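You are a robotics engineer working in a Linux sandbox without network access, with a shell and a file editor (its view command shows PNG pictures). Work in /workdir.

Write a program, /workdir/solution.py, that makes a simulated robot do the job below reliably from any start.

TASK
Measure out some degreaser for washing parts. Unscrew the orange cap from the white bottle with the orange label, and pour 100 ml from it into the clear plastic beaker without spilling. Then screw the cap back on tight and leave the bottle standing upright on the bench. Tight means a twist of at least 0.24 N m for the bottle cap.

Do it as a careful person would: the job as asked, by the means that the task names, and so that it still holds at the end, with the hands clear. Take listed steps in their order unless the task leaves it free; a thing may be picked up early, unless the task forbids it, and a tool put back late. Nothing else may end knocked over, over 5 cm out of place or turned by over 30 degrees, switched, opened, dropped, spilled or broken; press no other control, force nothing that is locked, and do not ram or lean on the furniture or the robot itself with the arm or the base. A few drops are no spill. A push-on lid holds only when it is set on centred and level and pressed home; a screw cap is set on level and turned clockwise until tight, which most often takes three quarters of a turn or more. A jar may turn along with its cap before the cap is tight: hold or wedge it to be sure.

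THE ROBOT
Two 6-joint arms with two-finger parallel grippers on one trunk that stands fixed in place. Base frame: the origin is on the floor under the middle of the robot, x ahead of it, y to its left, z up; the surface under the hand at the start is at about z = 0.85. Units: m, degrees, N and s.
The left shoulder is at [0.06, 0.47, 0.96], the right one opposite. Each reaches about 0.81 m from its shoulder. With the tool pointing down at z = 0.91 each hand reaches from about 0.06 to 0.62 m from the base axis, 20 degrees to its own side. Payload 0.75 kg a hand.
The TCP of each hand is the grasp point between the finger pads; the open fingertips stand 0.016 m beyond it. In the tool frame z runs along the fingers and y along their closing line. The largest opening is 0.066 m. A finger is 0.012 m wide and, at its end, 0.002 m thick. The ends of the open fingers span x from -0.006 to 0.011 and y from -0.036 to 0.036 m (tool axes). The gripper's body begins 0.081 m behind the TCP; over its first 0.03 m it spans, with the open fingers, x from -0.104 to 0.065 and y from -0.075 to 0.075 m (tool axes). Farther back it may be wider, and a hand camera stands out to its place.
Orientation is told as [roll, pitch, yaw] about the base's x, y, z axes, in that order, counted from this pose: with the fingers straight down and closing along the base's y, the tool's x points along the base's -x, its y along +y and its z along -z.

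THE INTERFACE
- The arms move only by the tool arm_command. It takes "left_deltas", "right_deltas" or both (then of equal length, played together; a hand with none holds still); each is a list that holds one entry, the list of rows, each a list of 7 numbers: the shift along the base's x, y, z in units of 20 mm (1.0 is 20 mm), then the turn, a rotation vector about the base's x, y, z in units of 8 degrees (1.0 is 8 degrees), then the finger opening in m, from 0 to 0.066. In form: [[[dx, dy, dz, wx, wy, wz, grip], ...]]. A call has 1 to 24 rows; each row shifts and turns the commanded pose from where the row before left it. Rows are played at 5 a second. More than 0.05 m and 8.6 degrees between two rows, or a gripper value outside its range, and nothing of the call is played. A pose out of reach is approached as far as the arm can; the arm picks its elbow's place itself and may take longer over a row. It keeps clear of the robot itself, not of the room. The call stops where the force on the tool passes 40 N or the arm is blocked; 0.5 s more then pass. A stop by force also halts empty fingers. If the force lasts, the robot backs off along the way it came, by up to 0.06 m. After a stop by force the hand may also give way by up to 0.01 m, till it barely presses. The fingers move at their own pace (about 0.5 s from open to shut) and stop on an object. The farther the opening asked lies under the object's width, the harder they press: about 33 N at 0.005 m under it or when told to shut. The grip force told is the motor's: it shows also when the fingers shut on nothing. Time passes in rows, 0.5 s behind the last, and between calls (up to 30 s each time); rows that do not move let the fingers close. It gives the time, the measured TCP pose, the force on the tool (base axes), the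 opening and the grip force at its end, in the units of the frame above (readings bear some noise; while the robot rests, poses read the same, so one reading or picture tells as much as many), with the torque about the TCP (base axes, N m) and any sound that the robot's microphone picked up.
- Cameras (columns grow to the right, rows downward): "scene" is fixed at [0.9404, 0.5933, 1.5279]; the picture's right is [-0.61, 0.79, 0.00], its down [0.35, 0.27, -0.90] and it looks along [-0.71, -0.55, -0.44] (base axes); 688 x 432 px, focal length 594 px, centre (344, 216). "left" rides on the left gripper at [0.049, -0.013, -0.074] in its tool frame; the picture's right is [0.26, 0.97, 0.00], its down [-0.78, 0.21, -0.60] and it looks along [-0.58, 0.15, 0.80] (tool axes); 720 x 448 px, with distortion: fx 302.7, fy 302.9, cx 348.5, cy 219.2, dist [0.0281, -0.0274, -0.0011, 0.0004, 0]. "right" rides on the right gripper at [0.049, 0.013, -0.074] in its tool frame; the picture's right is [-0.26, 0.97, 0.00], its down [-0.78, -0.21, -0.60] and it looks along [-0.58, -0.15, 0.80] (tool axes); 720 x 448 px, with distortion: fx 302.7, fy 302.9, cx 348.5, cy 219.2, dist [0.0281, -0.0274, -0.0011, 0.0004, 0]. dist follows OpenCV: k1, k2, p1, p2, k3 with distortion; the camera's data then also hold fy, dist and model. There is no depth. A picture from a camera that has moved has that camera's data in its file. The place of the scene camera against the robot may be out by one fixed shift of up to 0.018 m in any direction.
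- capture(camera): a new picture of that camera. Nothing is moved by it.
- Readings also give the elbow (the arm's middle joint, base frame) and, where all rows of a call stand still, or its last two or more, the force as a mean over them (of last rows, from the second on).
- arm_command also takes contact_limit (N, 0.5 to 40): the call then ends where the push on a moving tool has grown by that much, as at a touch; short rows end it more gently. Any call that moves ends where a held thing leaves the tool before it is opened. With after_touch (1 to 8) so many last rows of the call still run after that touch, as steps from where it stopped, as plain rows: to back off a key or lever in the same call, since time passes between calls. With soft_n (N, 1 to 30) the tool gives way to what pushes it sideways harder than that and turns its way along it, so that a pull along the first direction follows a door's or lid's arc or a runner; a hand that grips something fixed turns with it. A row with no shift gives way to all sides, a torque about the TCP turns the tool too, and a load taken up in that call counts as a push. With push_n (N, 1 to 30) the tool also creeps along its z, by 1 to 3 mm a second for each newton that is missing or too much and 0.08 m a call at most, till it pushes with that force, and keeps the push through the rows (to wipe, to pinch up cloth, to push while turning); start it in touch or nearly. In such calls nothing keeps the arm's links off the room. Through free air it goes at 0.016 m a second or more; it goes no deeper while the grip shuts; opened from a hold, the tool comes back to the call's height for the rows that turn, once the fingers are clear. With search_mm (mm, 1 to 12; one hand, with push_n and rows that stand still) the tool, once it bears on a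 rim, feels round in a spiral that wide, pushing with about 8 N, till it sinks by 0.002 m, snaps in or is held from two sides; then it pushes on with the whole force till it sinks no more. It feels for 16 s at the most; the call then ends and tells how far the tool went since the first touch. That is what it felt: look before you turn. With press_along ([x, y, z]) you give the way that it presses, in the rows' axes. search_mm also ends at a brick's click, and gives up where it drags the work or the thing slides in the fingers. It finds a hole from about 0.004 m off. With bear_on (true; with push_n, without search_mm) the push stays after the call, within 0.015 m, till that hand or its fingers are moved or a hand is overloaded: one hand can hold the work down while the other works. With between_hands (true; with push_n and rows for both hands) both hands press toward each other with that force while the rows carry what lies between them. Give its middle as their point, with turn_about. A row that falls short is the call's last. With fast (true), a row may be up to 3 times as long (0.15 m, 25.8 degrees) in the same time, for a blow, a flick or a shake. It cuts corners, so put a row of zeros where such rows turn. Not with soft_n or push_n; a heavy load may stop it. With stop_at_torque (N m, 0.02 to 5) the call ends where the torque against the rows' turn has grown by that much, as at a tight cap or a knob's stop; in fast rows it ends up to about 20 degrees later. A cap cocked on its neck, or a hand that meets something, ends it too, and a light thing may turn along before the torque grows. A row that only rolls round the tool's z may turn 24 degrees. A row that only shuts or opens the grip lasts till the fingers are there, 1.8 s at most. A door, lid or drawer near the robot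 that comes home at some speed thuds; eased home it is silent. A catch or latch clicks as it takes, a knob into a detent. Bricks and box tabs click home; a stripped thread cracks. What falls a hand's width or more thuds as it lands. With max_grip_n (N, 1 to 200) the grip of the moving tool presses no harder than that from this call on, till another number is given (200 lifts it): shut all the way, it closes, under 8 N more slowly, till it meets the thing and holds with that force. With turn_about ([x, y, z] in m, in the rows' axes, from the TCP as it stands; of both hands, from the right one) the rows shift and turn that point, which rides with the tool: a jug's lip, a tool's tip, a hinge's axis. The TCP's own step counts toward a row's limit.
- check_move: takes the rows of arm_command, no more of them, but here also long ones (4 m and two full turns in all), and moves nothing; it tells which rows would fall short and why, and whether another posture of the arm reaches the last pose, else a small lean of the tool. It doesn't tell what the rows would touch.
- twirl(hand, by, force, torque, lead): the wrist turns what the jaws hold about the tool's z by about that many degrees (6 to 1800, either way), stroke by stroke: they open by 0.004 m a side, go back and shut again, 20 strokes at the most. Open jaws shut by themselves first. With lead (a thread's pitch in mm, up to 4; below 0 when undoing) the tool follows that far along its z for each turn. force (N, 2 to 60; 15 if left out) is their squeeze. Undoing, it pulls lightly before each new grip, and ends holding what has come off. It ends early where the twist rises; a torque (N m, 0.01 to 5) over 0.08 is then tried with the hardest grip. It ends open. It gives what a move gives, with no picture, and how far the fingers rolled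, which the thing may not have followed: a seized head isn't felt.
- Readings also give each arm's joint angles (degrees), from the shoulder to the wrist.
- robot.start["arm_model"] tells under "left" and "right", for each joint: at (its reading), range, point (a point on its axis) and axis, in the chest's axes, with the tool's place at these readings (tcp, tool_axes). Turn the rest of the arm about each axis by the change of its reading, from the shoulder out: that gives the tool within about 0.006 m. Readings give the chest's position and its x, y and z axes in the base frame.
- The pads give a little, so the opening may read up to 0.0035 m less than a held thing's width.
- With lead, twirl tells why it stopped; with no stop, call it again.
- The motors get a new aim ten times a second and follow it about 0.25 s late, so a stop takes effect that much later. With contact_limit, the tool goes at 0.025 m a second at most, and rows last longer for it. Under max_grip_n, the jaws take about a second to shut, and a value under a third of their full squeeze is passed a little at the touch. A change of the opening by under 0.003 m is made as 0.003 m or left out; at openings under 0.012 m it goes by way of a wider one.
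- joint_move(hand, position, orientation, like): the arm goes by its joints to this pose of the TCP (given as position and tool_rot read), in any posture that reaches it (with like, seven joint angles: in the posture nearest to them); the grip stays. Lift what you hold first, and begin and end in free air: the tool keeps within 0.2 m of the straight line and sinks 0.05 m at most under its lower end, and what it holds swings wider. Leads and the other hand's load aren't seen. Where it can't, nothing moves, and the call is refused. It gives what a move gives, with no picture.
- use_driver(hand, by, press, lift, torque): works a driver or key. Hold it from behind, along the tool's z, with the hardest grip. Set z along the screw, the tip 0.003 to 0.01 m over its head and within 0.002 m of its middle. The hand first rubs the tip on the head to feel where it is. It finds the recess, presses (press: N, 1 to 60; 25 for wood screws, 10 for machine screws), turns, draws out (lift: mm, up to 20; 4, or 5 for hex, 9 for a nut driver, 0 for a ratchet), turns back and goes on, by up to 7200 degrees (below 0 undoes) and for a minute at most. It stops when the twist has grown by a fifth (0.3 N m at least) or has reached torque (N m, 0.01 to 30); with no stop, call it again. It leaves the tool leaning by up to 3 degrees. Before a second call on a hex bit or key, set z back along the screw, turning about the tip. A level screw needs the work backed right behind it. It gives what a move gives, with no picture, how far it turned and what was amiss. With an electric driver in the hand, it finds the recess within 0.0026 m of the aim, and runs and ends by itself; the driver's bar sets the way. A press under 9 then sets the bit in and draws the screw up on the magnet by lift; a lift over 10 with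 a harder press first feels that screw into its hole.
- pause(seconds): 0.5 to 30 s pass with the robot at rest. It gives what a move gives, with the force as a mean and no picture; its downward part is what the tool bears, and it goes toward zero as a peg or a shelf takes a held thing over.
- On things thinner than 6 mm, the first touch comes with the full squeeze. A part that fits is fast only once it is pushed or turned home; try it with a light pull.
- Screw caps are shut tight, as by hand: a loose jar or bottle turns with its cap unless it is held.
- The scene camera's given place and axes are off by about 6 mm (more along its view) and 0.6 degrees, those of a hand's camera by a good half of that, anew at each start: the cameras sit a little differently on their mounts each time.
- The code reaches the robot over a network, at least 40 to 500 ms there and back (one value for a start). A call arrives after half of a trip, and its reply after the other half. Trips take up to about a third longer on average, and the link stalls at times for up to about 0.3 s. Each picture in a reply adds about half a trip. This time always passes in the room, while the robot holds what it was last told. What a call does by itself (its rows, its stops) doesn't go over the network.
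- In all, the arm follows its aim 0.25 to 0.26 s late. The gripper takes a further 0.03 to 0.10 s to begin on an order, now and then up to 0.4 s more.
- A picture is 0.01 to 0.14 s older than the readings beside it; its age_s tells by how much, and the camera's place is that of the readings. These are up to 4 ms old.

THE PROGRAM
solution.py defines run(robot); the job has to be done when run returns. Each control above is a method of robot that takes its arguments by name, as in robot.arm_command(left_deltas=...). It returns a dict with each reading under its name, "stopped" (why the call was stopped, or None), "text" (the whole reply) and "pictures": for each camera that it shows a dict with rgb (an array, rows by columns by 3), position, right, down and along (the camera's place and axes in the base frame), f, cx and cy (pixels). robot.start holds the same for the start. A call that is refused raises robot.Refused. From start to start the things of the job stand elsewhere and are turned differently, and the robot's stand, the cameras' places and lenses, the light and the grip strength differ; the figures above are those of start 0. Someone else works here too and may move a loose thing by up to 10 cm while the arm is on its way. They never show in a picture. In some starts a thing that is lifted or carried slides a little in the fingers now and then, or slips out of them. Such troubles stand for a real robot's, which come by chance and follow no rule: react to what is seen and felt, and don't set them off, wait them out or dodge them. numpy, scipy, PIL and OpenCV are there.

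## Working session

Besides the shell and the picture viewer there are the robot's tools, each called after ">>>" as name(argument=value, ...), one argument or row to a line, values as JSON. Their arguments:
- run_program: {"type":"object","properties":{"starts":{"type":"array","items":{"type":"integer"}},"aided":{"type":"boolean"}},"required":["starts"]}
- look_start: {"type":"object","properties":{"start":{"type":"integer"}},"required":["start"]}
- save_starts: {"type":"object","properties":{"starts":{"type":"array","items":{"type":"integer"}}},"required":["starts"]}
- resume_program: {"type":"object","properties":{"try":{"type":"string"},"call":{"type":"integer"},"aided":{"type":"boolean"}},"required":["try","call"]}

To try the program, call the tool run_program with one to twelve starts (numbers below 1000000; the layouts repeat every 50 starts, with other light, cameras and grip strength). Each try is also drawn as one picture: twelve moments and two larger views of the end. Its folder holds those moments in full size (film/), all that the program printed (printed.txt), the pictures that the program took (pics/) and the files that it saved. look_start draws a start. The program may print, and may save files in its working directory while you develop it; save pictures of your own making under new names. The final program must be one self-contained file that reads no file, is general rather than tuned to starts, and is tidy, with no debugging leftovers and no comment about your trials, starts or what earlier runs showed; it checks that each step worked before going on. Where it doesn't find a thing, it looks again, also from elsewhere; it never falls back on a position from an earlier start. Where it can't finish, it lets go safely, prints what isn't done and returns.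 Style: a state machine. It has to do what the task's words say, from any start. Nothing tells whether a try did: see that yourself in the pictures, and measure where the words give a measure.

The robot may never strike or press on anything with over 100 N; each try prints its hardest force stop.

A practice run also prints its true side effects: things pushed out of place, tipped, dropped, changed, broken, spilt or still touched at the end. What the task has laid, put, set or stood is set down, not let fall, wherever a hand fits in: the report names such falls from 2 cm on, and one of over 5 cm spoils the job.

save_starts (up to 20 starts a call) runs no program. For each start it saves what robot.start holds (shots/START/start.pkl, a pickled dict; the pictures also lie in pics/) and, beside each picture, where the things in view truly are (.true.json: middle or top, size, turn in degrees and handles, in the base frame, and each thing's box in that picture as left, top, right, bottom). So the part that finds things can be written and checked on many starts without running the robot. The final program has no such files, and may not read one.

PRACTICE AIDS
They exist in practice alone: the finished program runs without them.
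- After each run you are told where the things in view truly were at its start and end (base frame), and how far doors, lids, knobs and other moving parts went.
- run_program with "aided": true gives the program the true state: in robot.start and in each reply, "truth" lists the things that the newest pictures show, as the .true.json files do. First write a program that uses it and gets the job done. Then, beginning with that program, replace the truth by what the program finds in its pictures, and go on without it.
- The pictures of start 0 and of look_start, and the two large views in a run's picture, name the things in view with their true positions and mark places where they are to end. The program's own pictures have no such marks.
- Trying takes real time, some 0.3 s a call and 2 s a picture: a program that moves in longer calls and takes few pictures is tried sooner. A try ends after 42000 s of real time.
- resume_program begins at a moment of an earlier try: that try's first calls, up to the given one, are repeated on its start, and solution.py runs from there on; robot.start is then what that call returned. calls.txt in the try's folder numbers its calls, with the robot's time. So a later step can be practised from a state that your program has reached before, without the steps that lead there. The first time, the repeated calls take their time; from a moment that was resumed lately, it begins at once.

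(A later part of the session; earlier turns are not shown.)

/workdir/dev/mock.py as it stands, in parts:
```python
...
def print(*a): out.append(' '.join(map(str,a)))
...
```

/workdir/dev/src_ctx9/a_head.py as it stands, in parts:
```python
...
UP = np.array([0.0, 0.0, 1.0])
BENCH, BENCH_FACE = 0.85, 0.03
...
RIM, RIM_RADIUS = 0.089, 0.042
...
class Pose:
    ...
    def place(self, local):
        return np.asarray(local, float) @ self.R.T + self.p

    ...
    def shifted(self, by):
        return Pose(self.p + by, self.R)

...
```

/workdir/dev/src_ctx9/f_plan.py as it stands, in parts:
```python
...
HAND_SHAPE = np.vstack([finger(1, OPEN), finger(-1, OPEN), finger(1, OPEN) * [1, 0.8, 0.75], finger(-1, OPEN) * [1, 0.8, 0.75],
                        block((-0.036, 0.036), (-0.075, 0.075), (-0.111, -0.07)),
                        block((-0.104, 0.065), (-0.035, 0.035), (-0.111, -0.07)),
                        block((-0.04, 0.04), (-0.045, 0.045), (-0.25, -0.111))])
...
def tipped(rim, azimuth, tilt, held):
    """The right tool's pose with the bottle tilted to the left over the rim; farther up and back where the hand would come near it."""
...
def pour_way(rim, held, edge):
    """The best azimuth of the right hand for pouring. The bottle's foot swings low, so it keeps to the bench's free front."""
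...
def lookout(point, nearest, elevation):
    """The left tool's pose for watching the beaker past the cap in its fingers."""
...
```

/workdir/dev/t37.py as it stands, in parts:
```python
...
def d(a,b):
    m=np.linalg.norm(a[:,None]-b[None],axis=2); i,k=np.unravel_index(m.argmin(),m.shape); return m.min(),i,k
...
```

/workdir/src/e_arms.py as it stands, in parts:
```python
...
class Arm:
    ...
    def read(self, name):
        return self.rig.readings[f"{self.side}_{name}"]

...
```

```bash
cd /workdir && cat > /tmp/t.py <<'EOF'
exec(open('dev/t37.py').read().split('for edge,xs')[0])
for edge,x,y in((.23,.45,-.1),(.23,.5,-.16),(.28,.55,-.16),(.33,.577,-.163),(.28,.473,-.075),(.33,.519,-.08)):
    rim=np.array([x,y,BENCH+RIM]); way=pour_way(rim,held,edge); foot=rim-RIM*UP
    far=lookout(foot+.075*UP,.37,36); near=lookout(foot+.035*UP,.27,33)
    print(edge,x,y,'way',round(way),'far',far.p,far.axis,'near',near.p,near.axis)
    for t,r in((0,.035),(20,.025),(40,.025),(58,.02),(75,0),(95,0)):
        R=tipped(rim,way,t,held).shifted(r*UP); o=[]
        for L in(far,near):
            m,i,k=d(L.place(HAND_SHAPE),R.place(HAND_SHAPE)); mb=d(L.place(HAND_SHAPE),(R@held).place(B))[0]
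            o.append(f'hand {m*1e3:.0f} L{HAND_SHAPE[i]} R{HAND_SHAPE[k]} bottle {mb*1e3:.0f}')
        print('   ',t,R.p,*o)
EOF
python /tmp/t.py
```

```text
0.23 0.45 -0.1 way -11 far [0.286 0.079 1.085] [ 0.477 -0.383 -0.791] near [0.328 0.016 0.977] [ 0.5   -0.417 -0.759]
    0 [ 0.448 -0.112  1.092] hand 45 L[-0.104  0.035 -0.07 ] R[-0.04   0.045 -0.25 ] bottle 178 hand 4 L[-0.104  0.018 -0.097] R[ 0.04   0.045 -0.25 ] bottle 105
    20 [ 0.442 -0.145  1.082] hand 75 L[-0.104  0.035 -0.07 ] R[-0.04   0.045 -0.25 ] bottle 193 hand 27 L[-0.104  0.035 -0.07 ] R[ 0.02   0.045 -0.23 ] bottle 140
    40 [ 0.436 -0.174  1.064] hand 117 L[-0.006  0.036  0.016] R[-0.104  0.035 -0.111] bottle 203 hand 38 L[-0.104  0.035 -0.084] R[-0.04   0.045 -0.23 ] bottle 149
    58 [ 0.433 -0.194  1.029] hand 125 L[-0.006  0.036  0.016] R[-0.104  0.035 -0.111] bottle 201 hand 56 L[-0.024  0.078 -0.062] R[-0.104  0.035 -0.111] bottle 144
    75 [ 0.431 -0.205  0.964] hand 159 L[-0.006  0.036  0.016] R[-0.104 -0.035 -0.111] bottle 226 hand 66 L[-0.006  0.036  0.016] R[-0.104  0.018 -0.111] bottle 126
    95 [ 0.43  -0.208  0.978] hand 160 L[-0.006  0.036  0.016] R[-0.104 -0.035 -0.111] bottle 233 hand 67 L[-0.006  0.036  0.016] R[-0.104 -0.018 -0.111] bottle 128
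0.23 0.5 -0.16 way -9 far [0.334 0.017 1.085] [ 0.481 -0.379 -0.791] near [ 0.377 -0.045  0.977] [ 0.504 -0.412 -0.759]
    0 [ 0.498 -0.172  1.092] hand 48 L[-0.104  0.035 -0.07 ] R[-0.04   0.045 -0.25 ] bottle 178 hand 3 L[-0.104  0.035 -0.111] R[ 0.02   0.045 -0.25 ] bottle 105
    20 [ 0.493 -0.205  1.082] hand 78 L[-0.104  0.035 -0.07 ] R[-0.04   0.045 -0.25 ] bottle 194 hand 31 L[-0.104  0.035 -0.07 ] R[ 0.02   0.045 -0.23 ] bottle 141
    40 [ 0.488 -0.234  1.064] hand 119 L[-0.006  0.036  0.016] R[-0.104  0.035 -0.111] bottle 203 hand 42 L[-0.104  0.035 -0.084] R[-0.04   0.045 -0.23 ] bottle 150
    58 [ 0.485 -0.254  1.029] hand 127 L[-0.006  0.036  0.016] R[-0.104  0.035 -0.111] bottle 202 hand 58 L[-0.024  0.078 -0.062] R[-0.104  0.035 -0.111] bottle 144
    75 [ 0.484 -0.265  0.964] hand 161 L[-0.006  0.036  0.016] R[-0.104 -0.035 -0.111] bottle 226 hand 68 L[-0.006  0.036  0.016] R[-0.104  0.018 -0.111] bottle 127
    95 [ 0.483 -0.268  0.978] hand 161 L[-0.006  0.036  0.016] R[-0.104 -0.035 -0.111] bottle 234 hand 70 L[-0.006  0.036  0.016] R[-0.104 -0.018 -0.111] bottle 128
0.28 0.55 -0.16 way -10 far [0.375 0.008 1.085] [ 0.499 -0.354 -0.791] near [ 0.422 -0.051  0.977] [ 0.524 -0.386 -0.759]
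    0 [ 0.548 -0.172  1.092] hand 39 L[-0.104  0.035 -0.07 ] R[-0.04   0.045 -0.25 ] bottle 178 hand 3 L[-0.104  0.035 -0.111] R[ 0.02   0.027 -0.25 ] bottle 105
    20 [ 0.542 -0.205  1.082] hand 67 L[-0.104  0.035 -0.07 ] R[-0.04   0.045 -0.25 ] bottle 192 hand 17 L[-0.104  0.035 -0.07 ] R[ 0.02   0.045 -0.23 ] bottle 139
    40 [ 0.537 -0.234  1.064] hand 109 L[-0.104  0.035 -0.07 ] R[-0.04   0.045 -0.25 ] bottle 203 hand 29 L[-0.104  0.035 -0.084] R[-0.04   0.045 -0.23 ] bottle 148
    58 [ 0.534 -0.254  1.029] hand 121 L[-0.006  0.036  0.016] R[-0.104  0.035 -0.111] bottle 201 hand 49 L[-0.104  0.035 -0.07 ] R[-0.04   0.045 -0.23 ] bottle 143
    75 [ 0.532 -0.265  0.964] hand 154 L[-0.006  0.036  0.016] R[-0.104 -0.035 -0.111] bottle 225 hand 61 L[-0.006  0.036  0.016] R[-0.104  0.018 -0.111] bottle 125
    95 [ 0.532 -0.268  0.978] hand 156 L[-0.006  0.036  0.016] R[-0.104 -0.035 -0.111] bottle 233 hand 62 L[-0.006  0.036  0.016] R[-0.104 -0.018 -0.111] bottle 127
0.33 0.577 -0.163 way -9 far [0.398 0.001 1.085] [ 0.508 -0.342 -0.791] near [ 0.446 -0.057  0.977] [ 0.533 -0.373 -0.759]
    0 [ 0.575 -0.175  1.092] hand 37 L[-0.104  0.035 -0.07 ] R[-0.04   0.045 -0.25 ] bottle 178 hand 4 L[-0.066  0.035 -0.084] R[ 0.04   0.045 -0.21 ] bottle 105
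    20 [ 0.57  -0.208  1.082] hand 64 L[-0.104  0.035 -0.07 ] R[-0.04   0.045 -0.25 ] bottle 192 hand 14 L[-0.104  0.035 -0.07 ] R[ 0.02   0.045 -0.23 ] bottle 139
    40 [ 0.565 -0.237  1.064] hand 107 L[-0.104  0.035 -0.07 ] R[-0.04   0.045 -0.25 ] bottle 203 hand 25 L[-0.104  0.035 -0.097] R[-0.04   0.045 -0.25 ] bottle 147
    58 [ 0.562 -0.257  1.029] hand 120 L[-0.006  0.036  0.016] R[-0.104  0.035 -0.111] bottle 200 hand 46 L[-0.104  0.035 -0.07 ] R[-0.04   0.045 -0.23 ] bottle 143
    75 [ 0.56  -0.268  0.964] hand 153 L[-0.006  0.036  0.016] R[-0.104 -0.035 -0.111] bottle 225 hand 59 L[-0.006  0.036  0.016] R[-0.104  0.018 -0.111] bottle 125
    95 [ 0.559 -0.271  0.978] hand 154 L[-0.006  0.036  0.016] R[-0.104 -0.035 -0.111] bottle 232 hand 60 L[-0.006  0.036  0.016] R[-0.104 -0.018 -0.111] bottle 126
0.28 0.473 -0.075 way -4 far [0.3   0.096 1.085] [ 0.495 -0.36  -0.791] near [0.346 0.035 0.977] [ 0.519 -0.392 -0.759]
    0 [ 0.472 -0.087  1.092] hand 56 L[-0.104  0.035 -0.07 ] R[-0.04   0.045 -0.25 ] bottle 179 hand 4 L[-0.104  0.035 -0.084] R[ 0.04   0.045 -0.23 ] bottle 105
    20 [ 0.47  -0.12   1.082] hand 87 L[-0.104  0.035 -0.07 ] R[-0.04   0.045 -0.25 ] bottle 195 hand 40 L[-0.104  0.035 -0.07 ] R[ 0.02   0.045 -0.23 ] bottle 142
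    40 [ 0.467 -0.15   1.064] hand 122 L[-0.006  0.036  0.016] R[-0.104  0.035 -0.111] bottle 204 hand 51 L[-0.104  0.035 -0.084] R[-0.04   0.045 -0.23 ] bottle 152
    58 [ 0.466 -0.17   1.029] hand 131 L[-0.006  0.036  0.016] R[-0.104  0.035 -0.111] bottle 203 hand 61 L[-0.024  0.078 -0.062] R[-0.104  0.035 -0.111] bottle 144
    75 [ 0.465 -0.181  0.964] hand 165 L[-0.006  0.036  0.016] R[-0.104 -0.035 -0.111] bottle 227 hand 73 L[-0.006  0.036  0.016] R[-0.104  0.018 -0.111] bottle 127
    95 [ 0.465 -0.184  0.978] hand 165 L[-0.006  0.036  0.016] R[-0.104 -0.035 -0.111] bottle 234 hand 74 L[-0.006  0.036  0.016] R[-0.104 -0.018 -0.111] bottle 129
0.33 0.519 -0.08 way -4 far [0.338 0.082 1.085] [ 0.511 -0.336 -0.791] near [0.387 0.024 0.977] [ 0.537 -0.367 -0.759]
    0 [ 0.518 -0.092  1.092] hand 49 L[-0.104  0.035 -0.07 ] R[-0.04   0.045 -0.25 ] bottle 179 hand 3 L[-0.104  0.035 -0.111] R[ 0.02   0.045 -0.25 ] bottle 105
    20 [ 0.516 -0.125  1.082] hand 79 L[-0.104  0.035 -0.07 ] R[-0.04   0.045 -0.25 ] bottle 194 hand 32 L[-0.104  0.035 -0.07 ] R[ 0.02   0.045 -0.23 ] bottle 141
    40 [ 0.514 -0.155  1.064] hand 119 L[-0.006  0.036  0.016] R[-0.104  0.035 -0.111] bottle 203 hand 43 L[-0.104  0.035 -0.084] R[-0.04   0.045 -0.23 ] bottle 150
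    58 [ 0.513 -0.175  1.029] hand 128 L[-0.006  0.036  0.016] R[-0.104  0.035 -0.111] bottle 202 hand 58 L[-0.024  0.078 -0.062] R[-0.104  0.035 -0.111] bottle 144
    75 [ 0.512 -0.186  0.964] hand 161 L[-0.006  0.036  0.016] R[-0.104 -0.035 -0.111] bottle 227 hand 69 L[-0.006  0.036  0.016] R[-0.104  0.018 -0.111] bottle 127
    95 [ 0.512 -0.189  0.978] hand 162 L[-0.006  0.036  0.016] R[-0.104 -0.035 -0.111] bottle 234 hand 70 L[-0.006  0.036  0.016] R[-0.104 -0.018 -0.111] bottle 128
```

```bash
cd /workdir; ls; wc -l src/*; cat dev/mk.sh; cat src/a_head.py
```

```text
dev
pics
runs
shots
solution.py
src
start0
  115 src/a_head.py
  261 src/b_view.py
  248 src/c_find.py
   29 src/d_level.py
  251 src/e_arms.py
  146 src/f_plan.py
  798 src/g_job.py
 1848 total
#!/bin/bash
cat /workdir/src/*.py "$@" > /workdir/solution.py
"""Pour 100 ml of degreaser from the capped bottle into the beaker, then close the bottle.

The right hand holds and tips the bottle. The left hand works the cap, and its camera
watches the level. The arms' readings are some degrees off, so every fine move is made
from what the camera of a hand sees. Lengths are in m, angles in degrees, volumes in ml.
"""
import math
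from collections import Counter
from contextlib import suppress
from functools import cache, cached_property, partial
from itertools import product

import cv2
import numpy as np
from scipy.ndimage import gaussian_filter1d
from scipy.optimize import least_squares
from scipy.spatial.transform import Rotation

UP = np.array([0.0, 0.0, 1.0])
BENCH, BENCH_FACE = 0.85, 0.03
DOSE = 100.0

# The things are solids of revolution: (height over the foot, radius).
BODY = ((0.0, 0.0308), (0.004, 0.0338), (0.126, 0.0338), (0.132, 0.0328), (0.163, 0.0156))
RING = ((0.1707, 0.0166), (0.1727, 0.0166))
NECK = ((0.1727, 0.014), (0.188, 0.014))
CAP = ((0.175, 0.017), (0.190, 0.017), (0.191, 0.016))
BODY_RADIUS, MOUTH, BORE, CAP_MIDDLE, CAP_TOP = 0.034, 0.188, 0.0128, 0.183, 0.191
BEAKER = ((0.004, 0.043), (0.090, 0.0435))
BEAKER_TOP = ((0.082, 0.046), (0.090, 0.046))
RIM, RIM_RADIUS = 0.089, 0.042


class Setback(Exception):
    """A step did not work."""


# ---------------------------------------------------------------- geometry

def norm(v):
    return float(np.linalg.norm(v))


def unit(v):
    return np.asarray(v, float) / norm(v)


def turn(vector):
    """Rotation matrix of a rotation vector."""
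    return Rotation.from_rotvec(np.asarray(vector, float), degrees=True).as_matrix()


def turn_of(matrix):
    return Rotation.from_matrix(matrix).as_rotvec(degrees=True)


def swing(a, b):
    """The least rotation that takes direction a to direction b."""
    axis = np.cross(a, b)
    return turn(axis / max(norm(axis), 1e-9) * angle(a, b))


def angle(a, b):
    return math.degrees(math.atan2(norm(np.cross(a, b)), float(np.dot(a, b))))


def heading(degrees):
    return np.array([math.cos(math.radians(degrees)), math.sin(math.radians(degrees)), 0.0])


def bearing(v):
    return math.degrees(math.atan2(v[1], v[0]))


def circle(height, radius, count=48):
    a = np.linspace(0, 2 * np.pi, count, endpoint=False)
    return np.c_[radius * np.cos(a), radius * np.sin(a), np.full(count, height)]


def finger(side, width):
    """The corners of a finger in the tool's frame."""
    sections = ((0.016, 0.006, 0.003), (-0.030, 0.016, 0.024), (-0.062, 0.024, 0.045))
    return np.array([(x, side * (width / 2 + y), z) for z, half, thick in sections for x in (-half, half) for y in (0, thick)])


class Pose:
    """A place p and axes R. For a thing, p is the middle of its foot and z its axis."""

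    def __init__(self, p, R=None):
        self.p = np.array(p, float)
        self.R = np.eye(3) if R is None else np.array(R, float)

    def __matmul__(self, other):
        return Pose(self.place(other.p), self.R @ other.R)

    @property
    def axis(self):
        return self.R[:, 2]

    @property
    def inverse(self):
        return Pose(-self.R.T @ self.p, self.R.T)

    def place(self, local):
        return np.asarray(local, float) @ self.R.T + self.p

    def at(self, height):
        return self.p + height * self.axis

    def shifted(self, by):
        return Pose(self.p + by, self.R)

    def turned(self, rotation, about=None):
        about = self.p if about is None else about
        return Pose(about + rotation @ (self.p - about), rotation @ self.R)
```

```bash
cd /workdir; cat src/e_arms.py
```

```text
# ---------------------------------------------------------------- arms

SHOULDER = {"left": np.array([0.06, 0.47, 0.96]), "right": np.array([0.06, -0.47, 0.96])}
UPPER_ARM, FOREARM, HAND, ELBOW_SET = 0.3059, 0.300, 0.200, 11.31
JOINT_LIMITS = np.array([(-175, 175), (-104, 70), (-90, 90), (22, 178), (-175, 175), (-105, 126), (-175, 175)])
WRIST_BEND = {"left": 1, "right": -1}
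DOWN = np.diag([-1.0, 1.0, -1.0])
OPEN = 0.066


def pointing(azimuth, pitch, roll=0.0):
    """Tool axes with the fingers toward 'azimuth', 'pitch' below level, rolled about their own line."""
    return turn(azimuth * UP) @ turn([0, pitch - 90, 0]) @ DOWN @ turn(roll * UP)


def told(axes):
    """Tool axes as the robot tells them: roll, pitch and yaw."""
    m = axes @ DOWN
    yaw = bearing(m[:, 0])
    m = turn(-yaw * UP) @ m
    return [bearing([m[1, 1], -m[1, 2]]), bearing([m[0, 0], -m[2, 0]]), yaw]


def joints_for(side, pose):
    """The joint angles at a tool pose, in the posture that this arm works in; None if out of reach."""
    wrist = pose.at(-HAND) - SHOULDER[side]
    cosine = (wrist @ wrist - UPPER_ARM ** 2 - FOREARM ** 2) / (2 * UPPER_ARM * FOREARM)
    if abs(cosine) > 1:
        return None
    elbow = math.acos(cosine)
    upper = angle(wrist, UP) - math.degrees(math.atan2(FOREARM * math.sin(elbow), UPPER_ARM + FOREARM * cosine))
    forearm = turn(bearing(wrist) * UP) @ turn([0, upper + math.degrees(elbow), 0])
    hand = forearm.T @ pose.R
    twist, bend, roll = bearing(hand[:, 2]), angle(hand[:, 2], UP), bearing(hand[2] * [-1, 1, 0])
    if WRIST_BEND[side] < 0:
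        twist, bend, roll = twist + 180, -bend, roll + 180
    mirror = -WRIST_BEND[side]
    angles = [mirror * bearing(wrist), upper - ELBOW_SET, 0, math.degrees(elbow) + ELBOW_SET, mirror * twist, bend, mirror * roll]
    return (np.array(angles) + 180) % 360 - 180


def pose_at(side, angles):
    """The tool's pose at some joint angles."""
    swivel, twist, roll = -WRIST_BEND[side] * angles[[0, 4, 6]]
    upper_arm = turn(swivel * UP) @ turn([0, angles[1] + ELBOW_SET, 0])
    forearm = upper_arm @ turn([0, angles[3] - ELBOW_SET, 0])
    hand = forearm @ turn(twist * UP) @ turn([0, angles[5], 0]) @ turn(roll * UP)
    return Pose(SHOULDER[side] + (UPPER_ARM * upper_arm + FOREARM * forearm + HAND * hand) @ UP, hand)


def room(side, pose):
    """Degrees left at a tool pose to the nearest joint limit, or to a straight wrist, where the arm sticks."""
    angles = joints_for(side, pose)
    if angles is None:
        return -90.0
    return min((angles - JOINT_LIMITS[:, 0]).min(), (JOINT_LIMITS[:, 1] - angles).min(),
               abs(angles[5]) - 6, 110 - abs(angles[4]))


def between(a, b, count):
    """Poses along the straight way from a to b."""
    spin = turn_of(b.R @ a.R.T)
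    return [Pose(a.p + t * (b.p - a.p), turn(t * spin) @ a.R) for t in np.linspace(0, 1, count)]


def strides(shift, spin, pace):
    """A move as rows of (shift, spin) that go 'pace' at most."""
    count = math.ceil(max(norm(shift) / pace, norm(spin) / min(8.0, 400 * pace), 1))
    return [(np.divide(shift, count), np.divide(spin, count))] * count


class Arm:
    """One arm. Its soft joints leave the tool off its aim, so goals are reached by the readings."""

    def __init__(self, rig, side):
        self.rig, self.side = rig, side
        self.aim = self.pose
        self.opening = OPEN if self.read("grip_force") < 5 else 0.0
        self.camera_error, self.camera_known = np.zeros(3), 0.5

    def read(self, name):
        return self.rig.readings[f"{self.side}_{name}"]

    @property
    def pose(self):
        return Pose(self.read("position"), Rotation.from_euler("xyz", self.read("tool_rot"), degrees=True).as_matrix() @ DOWN)

    @property
    def width(self):
        return self.read("gripper_width")

    @property
    def wrist(self):
        return self.read("joint angles")[6]

    @property
    def twist(self):
        """The torque against a clockwise roll."""
        return -float(np.dot(self.read("ft_torque"), self.pose.axis))

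    def holds(self, widths):
        return self.opening == 0 and widths[0] < self.width < widths[1]

    def look(self, settle=0.5):
        """A picture of this hand's camera, whose true place is taken from where it sees the open fingers."""
        if settle:
            self.rig.call("pause", seconds=settle)
        picture, tool = self.rig.picture(self.side), self.pose
        if self.camera_known < 0.85 and self.opening == OPEN and self.width > OPEN - 0.0005:
            error, known = camera_error(View(picture), tool)
            if known > self.camera_known:
                self.camera_error, self.camera_known = error, known
        return View({**picture, "position": picture["position"] + tool.R @ self.camera_error}, tool, self.width)

    def follow(self, steps, **options):
        """Shifts and turns the aim by a (shift, spin) for each row. False if the arm was stopped or fell short."""
        rows = [[float(x) for x in (*np.divide(shift, 0.02), *np.divide(spin, 8), self.opening)] for shift, spin in steps]
        for done in range(0, len(rows), 24):
            reply = self.rig.call("arm_command", **{f"{self.side}_deltas": [rows[done:done + 24]]}, **options)
            if reply["stopped"] or "out of reach" in reply["text"] and np.any(steps):
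                self.aim = self.pose
                return False
        for shift, spin in steps:
            self.aim = self.aim.turned(turn(spin)).shifted(shift)
        return True

    def play(self, shift, spin, count, **options):
        return self.follow([(np.divide(shift, count), np.divide(spin, count))] * count, **options)

    def nudge(self, shift, spin=(0.0, 0.0, 0.0), pace=0.01):
        """Moves the aim by 'pace' a row at most."""
        return self.follow(strides(shift, spin, pace))

    def go(self, goal, pace=0.02, within=0.004, tries=4):
        """Goes straight to a pose in free air, till the readings lie within so much of it. The aim leads only so far."""
        for _ in range(tries):
            shift, spin = goal.p - self.pose.p, turn_of(goal.R @ self.pose.R.T)
            if norm(shift) < within and norm(spin) < 400 * within:
                break
            aim = np.clip(self.aim.p + shift, goal.p - [0.03, 0.03, 0.015], goal.p + [0.03, 0.03, 0.08])
            if not self.nudge(aim - self.aim.p, spin, pace):
                raise Setback(f"the {self.side} arm was stopped on its way")

    def rise(self, height):
        """Goes straight up. The aim has to lead by some centimetres before the shoulder's friction gives."""
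        goal = self.pose.p[2] + height
        while self.pose.p[2] < goal - 0.003:
            lead = self.aim.p[2] - self.pose.p[2]
            if lead > 0.075 or not self.nudge(np.clip(goal - self.pose.p[2], 0.006, 0.02) * UP, pace=0.005):
                self.ease(min(self.aim.p[2] - self.pose.p[2], 0.04))
                raise Setback(f"the {self.side} hand does not rise")

    def settle(self, goal, within):
        """Goes to a pose till at least its height is right. The arm sticks and jumps, so that may take several goes."""
        for _ in range(10):
            self.go(goal, 0.004, 0.0, 1)
            if abs(goal.p[2] - self.pose.p[2]) < within:
                break

    def ease(self, lead):
        """Sets the aim so far over the tool, so that it neither presses nor pulls much."""
        self.nudge((self.pose.p[2] + lead - self.aim.p[2]) * UP, pace=0.006)

    def land(self):
        """Lowers what the hand holds, without turning it, till the hand no longer follows its aim."""
        heights, axes = [self.pose.p[2]], self.pose.R
        while len(heights) < 30:
            self.nudge(-0.006 * UP, 0.6 * turn_of(axes @ self.pose.R.T), 0.003)
            heights.append(self.pose.p[2])
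            lead = 0.012 if heights[0] - heights[-1] > 0.005 else -0.016
            if len(heights) > 2 and heights[-3] - heights[-1] < 0.003 and self.aim.p[2] < heights[-1] + lead:
                return
        raise Setback(f"the {self.side} hand does not feel the bench")

    def flex(self, shift):
        """The step that moves the tool sideways by the wrist alone, whose light joints follow finer than the arm's."""
        lever = HAND * self.aim.axis
        spin = np.degrees(np.cross(lever, shift)) / HAND ** 2
        return np.cross(np.radians(spin), lever), spin

    def steer(self, shift):
        """Moves the tool a little sideways, till the readings have gone that far or something holds it."""
        goal, asked = self.pose.p + shift, np.zeros(3)
        for _ in range(6):
            step = self.flex(goal - self.pose.p)
            if norm(step[0]) < 0.0005 or norm(asked) > norm(shift) + 0.002:
                break
            self.follow([step])
            asked += step[0]

    def rub(self, shift, advance, count=18):
        """Moves sideways and along the tool's z, rolling to and fro so that what it holds slides rather than sticks."""
        step, spin = self.flex(shift / count)
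        self.follow([(step + self.aim.axis * advance / count, spin + self.aim.axis * (8 if row % 6 < 3 else -8)) for row in range(count)])

    def roll(self, degrees, advance=0.0, rate=20.0, **options):
        """Turns the wrist alone about the tool's z and moves along it."""
        return self.play(advance * self.aim.axis, degrees * self.aim.axis, math.ceil(abs(degrees) / rate) or 1, **options)

    def swing_to(self, goal):
        """Goes with all joints turning evenly, so that the wrist unwinds and none meets its end. Friction may read as a push."""
        end = joints_for(self.side, goal)
        if end is None:
            raise Setback(f"the {self.side} arm does not reach that far")
        for pace in (0.03, 0.012):
            start = np.array(self.read("joint angles"))
            legs = np.linspace(start, end, math.ceil(abs(end - start).max() / 20) + 2)
            poses = [self.aim] + [pose_at(self.side, angles) for angles in legs[1:]]
            if self.follow([row for a, b in zip(poses, poses[1:]) for row in strides(b.p - a.p, turn_of(b.R @ a.R.T), pace)]):
                return
        raise Setback(f"the {self.side} arm was stopped on its way")

    def flip_to(self, goal):
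        """Gets the wrist into its working posture on the way to a pose."""
        reply = self.rig.call("joint_move", hand=self.side, position=goal.p.tolist(), orientation=told(goal.R),
                              like=joints_for(self.side, goal).tolist())
        self.aim = self.pose if reply["stopped"] else goal
        if reply["stopped"]:
            raise Setback(f"the {self.side} arm was stopped on its way")

    def grip(self, opening):
        self.opening = opening
        self.play(np.zeros(3), np.zeros(3), 3)


class Rig:
    """The robot with its latest readings."""

    def __init__(self, robot):
        self.robot, self.readings = robot, dict(robot.start)
        self.left, self.right = Arm(self, "left"), Arm(self, "right")

    def call(self, name, **arguments):
        try:
            reply = getattr(self.robot, name)(**arguments)
        except self.robot.Refused as refusal:
            raise Setback(f"{name} was refused: {refusal}") from None
        self.readings.update(reply)
        return reply

    @property
    def time(self):
        return self.readings["time_s"]

    def picture(self, camera):
        return self.call("capture", camera=camera)["pictures"][camera]

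    def scene(self):
        return View(self.picture("scene"))
```

```bash
cd /workdir; cat src/f_plan.py
```

```text
# ---------------------------------------------------------------- planning

GRIP_HEIGHT, GOOD_GRIP, HIGHEST_GRIP = 0.090, 0.105, 0.124
LEAST_GAP, SAFE_GAP, FREE_FRONT = 0.048, 0.09, 0.18  # from the bench's front edge
LEFT_REACH, MOST_STRETCH, LIFTING_REACH, LIFTING_ELBOW = 0.455, 0.035, 0.70, 74
STREAM_THROW, HAND_GAP = 0.012, 0.026
# (tilt, height of the mouth over the rim): as low as bottle and hand allow, since a long stream scatters.
SPOUT = ((0, 0.216), (20, 0.21), (40, 0.175), (58, 0.122), (66, 0.082), (70, 0.062), (75, 0.05), (82, 0.039), (90, 0.032), (100, 0.028))
GAZE_RAY = (-0.18, 0.32, 1.0)
CAMERA = np.array([0.0486, -0.0129, -0.0741])
PARK = Pose([0.42, 0.43, 1.16], pointing(0, 80, -90))


def block(xs, ys, zs):
    return np.stack(np.meshgrid(*(np.linspace(a, b, math.ceil((b - a) / 0.02) + 1) for a, b in (xs, ys, zs))), -1).reshape(-1, 3)


HAND_SHAPE = np.vstack([finger(1, OPEN), finger(-1, OPEN), finger(1, OPEN) * [1, 0.8, 0.75], finger(-1, OPEN) * [1, 0.8, 0.75],
                        block((-0.036, 0.036), (-0.075, 0.075), (-0.111, -0.07)),
                        block((-0.104, 0.065), (-0.035, 0.035), (-0.111, -0.07)),
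                        block((-0.04, 0.04), (-0.045, 0.045), (-0.25, -0.111))])


def gap_to(beaker_at, points):
    """The least distance from some points to the beaker."""
    beside = np.linalg.norm(points[:, :2] - beaker_at[:2], axis=1) - RIM_RADIUS
    return float(np.hypot(np.maximum(beside, 0), np.maximum(points[:, 2] - BENCH - RIM, 0)).min())


def side_grip(place, azimuth, height=GRIP_HEIGHT, back=0.0):
    """The right tool's pose at a bottle that stands at 'place'. Far back it dips, as its camera looks upward."""
    return Pose([place[0], place[1], BENCH + height] - back * heading(azimuth), pointing(azimuth, 15 * (back > 0.1)))


def berth(place, beaker_at):
    """(cost, azimuth) of the best way for the right hand to hold a bottle at 'place'; None if there is none."""
    straight = bearing(place - SHOULDER["right"])
    options = []
    for azimuth in straight + np.arange(-60, 41, 4):
        poses = [side_grip(place, azimuth, *at) for at in ((GRIP_HEIGHT, 0), (0.175, 0), (0.175, 0.08))]
        gap = gap_to(beaker_at, poses[0].place(HAND_SHAPE))
        ease = min(room("right", pose) for pose in poses)
        if gap > 0.005 and ease > 4 and poses[2].at(-HAND)[0] > 0.10:
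            tightness = np.interp(gap, (0.005, 0.018, 0.04), (7.0, 1.8, 0.0))
            options.append((abs(azimuth - straight + 8) / 40 + tightness + max(14 - ease, 0) / 8, azimuth))
    return min(options, default=None)


def strain(tool):
    """How hard it is for the right arm to lift the bottle at some pose; over 1 it may stall."""
    angles = joints_for("right", tool)
    elbow = 0 if angles is None else angles[3]
    return max((norm((tool.p - SHOULDER["right"])[:2]) - LIFTING_REACH) / 0.027, (LIFTING_ELBOW - elbow) / 10, 0)


def stretch_to(place):
    """How far a place lies beyond where the left hand works from above with ease."""
    return norm((place - SHOULDER["left"])[:2]) - LEFT_REACH


def stand_for(bottle_at, beaker_at, edge, to_left):
    """(place, azimuth) where both hands can work on the bottle, clear of the beaker and of the bench's edge.

    Places are as the right arm reads them; 'to_left' takes them to the left arm's.
    """
    grid = [(x, y) for x in edge + np.arange(LEAST_GAP + 0.006, FREE_FRONT, 0.01) for y in np.arange(0.04, 0.27, 0.01)]
    options = []
    for x, y in [bottle_at[:2]] + grid:
        place = np.array([x, y, BENCH])
        stretch = stretch_to(place + to_left)
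        way = berth(place, beaker_at) if -0.07 < stretch < MOST_STRETCH and x > edge + LEAST_GAP else None
        if way and norm((place - beaker_at)[:2]) > 0.12:
            distance = norm((place - bottle_at)[:2])
            risks = np.maximum([stretch / 0.016, 1.3 * strain(side_grip(place, way[1])), (edge + SAFE_GAP - x) / 0.024], 0)
            options.append((way[0] + 5 * distance + (distance > 0) + risks @ risks, len(options), place, way[1]))
    if not options:
        raise Setback("no place is free where both hands reach the bottle")
    return min(options)[2:]


def before_cap(bottle, axes):
    """The left tool's pose from which its camera sees the cap between the open fingers."""
    return Pose(bottle.at(CAP_TOP) + axes @ [0.02, 0, -0.08], axes)


def cap_grip(start, goal):
    """The best axes of the left tool for carrying the bottle by its cap from one place to another."""
    straight = bearing(start - SHOULDER["left"])

    def merit(axes):
        poses = [Pose(place + (CAP_TOP + rise) * UP, axes) for place in (start, (start + goal) / 2, goal) for rise in (0, 0.06)]
        poses.append(before_cap(Pose(start), axes))
        return min(min(room("left", pose) for pose in poses), 18) - angle(axes[:, 2], -UP) / 20

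    return max((pointing(straight + off, pitch) for off in (0, 15, 30) for pitch in range(25, 86, 5)), key=merit)


def holding(bottle, azimuth, held):
    """The right tool's pose at a standing bottle, as high on it as it is held now."""
    return Pose(bottle.at(held.p[0]), swing(UP, bottle.axis) @ pointing(azimuth, 0))


def gazing(eye, point, ray, up):
    """The left tool's pose with its camera at 'eye', 'point' along 'ray' and upward toward 'up' (tool axes)."""
    def frame(ahead, above):
        side = unit(np.cross(ahead, above))
        return np.c_[unit(ahead), side, np.cross(unit(ahead), side)]

    axes = frame(np.subtract(point, eye), UP) @ frame(ray, up).T
    return Pose(eye - axes @ CAMERA, axes)


def tipped(rim, azimuth, tilt, held):
    """The right tool's pose with the bottle tilted to the left over the rim; farther up and back where the hand would come near it."""
    mouth = rim + np.interp(tilt, *np.transpose(SPOUT)) * UP - STREAM_THROW * heading(azimuth + 90)
    axes = pointing(azimuth, 0, -tilt)
    tool = Pose(mouth - axes @ held.at(MOUTH), axes)
    lack = np.clip(HAND_GAP - gap_to(rim, tool.place(HAND_SHAPE) + (BENCH + RIM - rim[2]) * UP), 0, 0.018)
    return tool.shifted(lack * (0.8 * UP - 0.7 * heading(azimuth)))


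def pour_way(rim, held, edge):
    """The best azimuth of the right hand for pouring. The bottle's foot swings low, so it keeps to the bench's free front."""
    straight = bearing(rim - SHOULDER["right"])

    def merit(azimuth):
        poses = [tipped(rim, azimuth, tilt, held) for tilt in (0, 50, 75, 100)]
        behind = max(0.14 - min(pose.at(-HAND)[0] for pose in poses), 0)
        beyond = max((poses[-1] @ held).p[0] - max(rim[0] - 0.03, edge + FREE_FRONT), 0)
        return min(min(room("right", pose) for pose in poses), 20) - abs(azimuth - straight + 25) / 6 - 200 * behind - 600 * beyond

    return max(straight + np.arange(-70, 11, 2), key=merit)


def lookout(point, nearest, elevation):
    """The left tool's pose for watching the beaker past the cap in its fingers."""
    straight, options = bearing(SHOULDER["left"] - point), []
    for distance in np.arange(nearest, 0.52, 0.01):
        for azimuth in straight + np.arange(-30, 31, 10):
            sight = math.cos(math.radians(elevation)) * heading(azimuth) + math.sin(math.radians(elevation)) * UP
            pose = gazing(point + distance * sight, point, GAZE_RAY, (0, 1, 0))
            ease = min(room("left", pose), room("left", pose.shifted(0.04 * UP)), 20)
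            options.append((150 * distance + abs(azimuth - straight) / 10 - ease + 200 * max(0.26 - pose.p[0], 0), len(options), pose))
    return min(options)[2]
```

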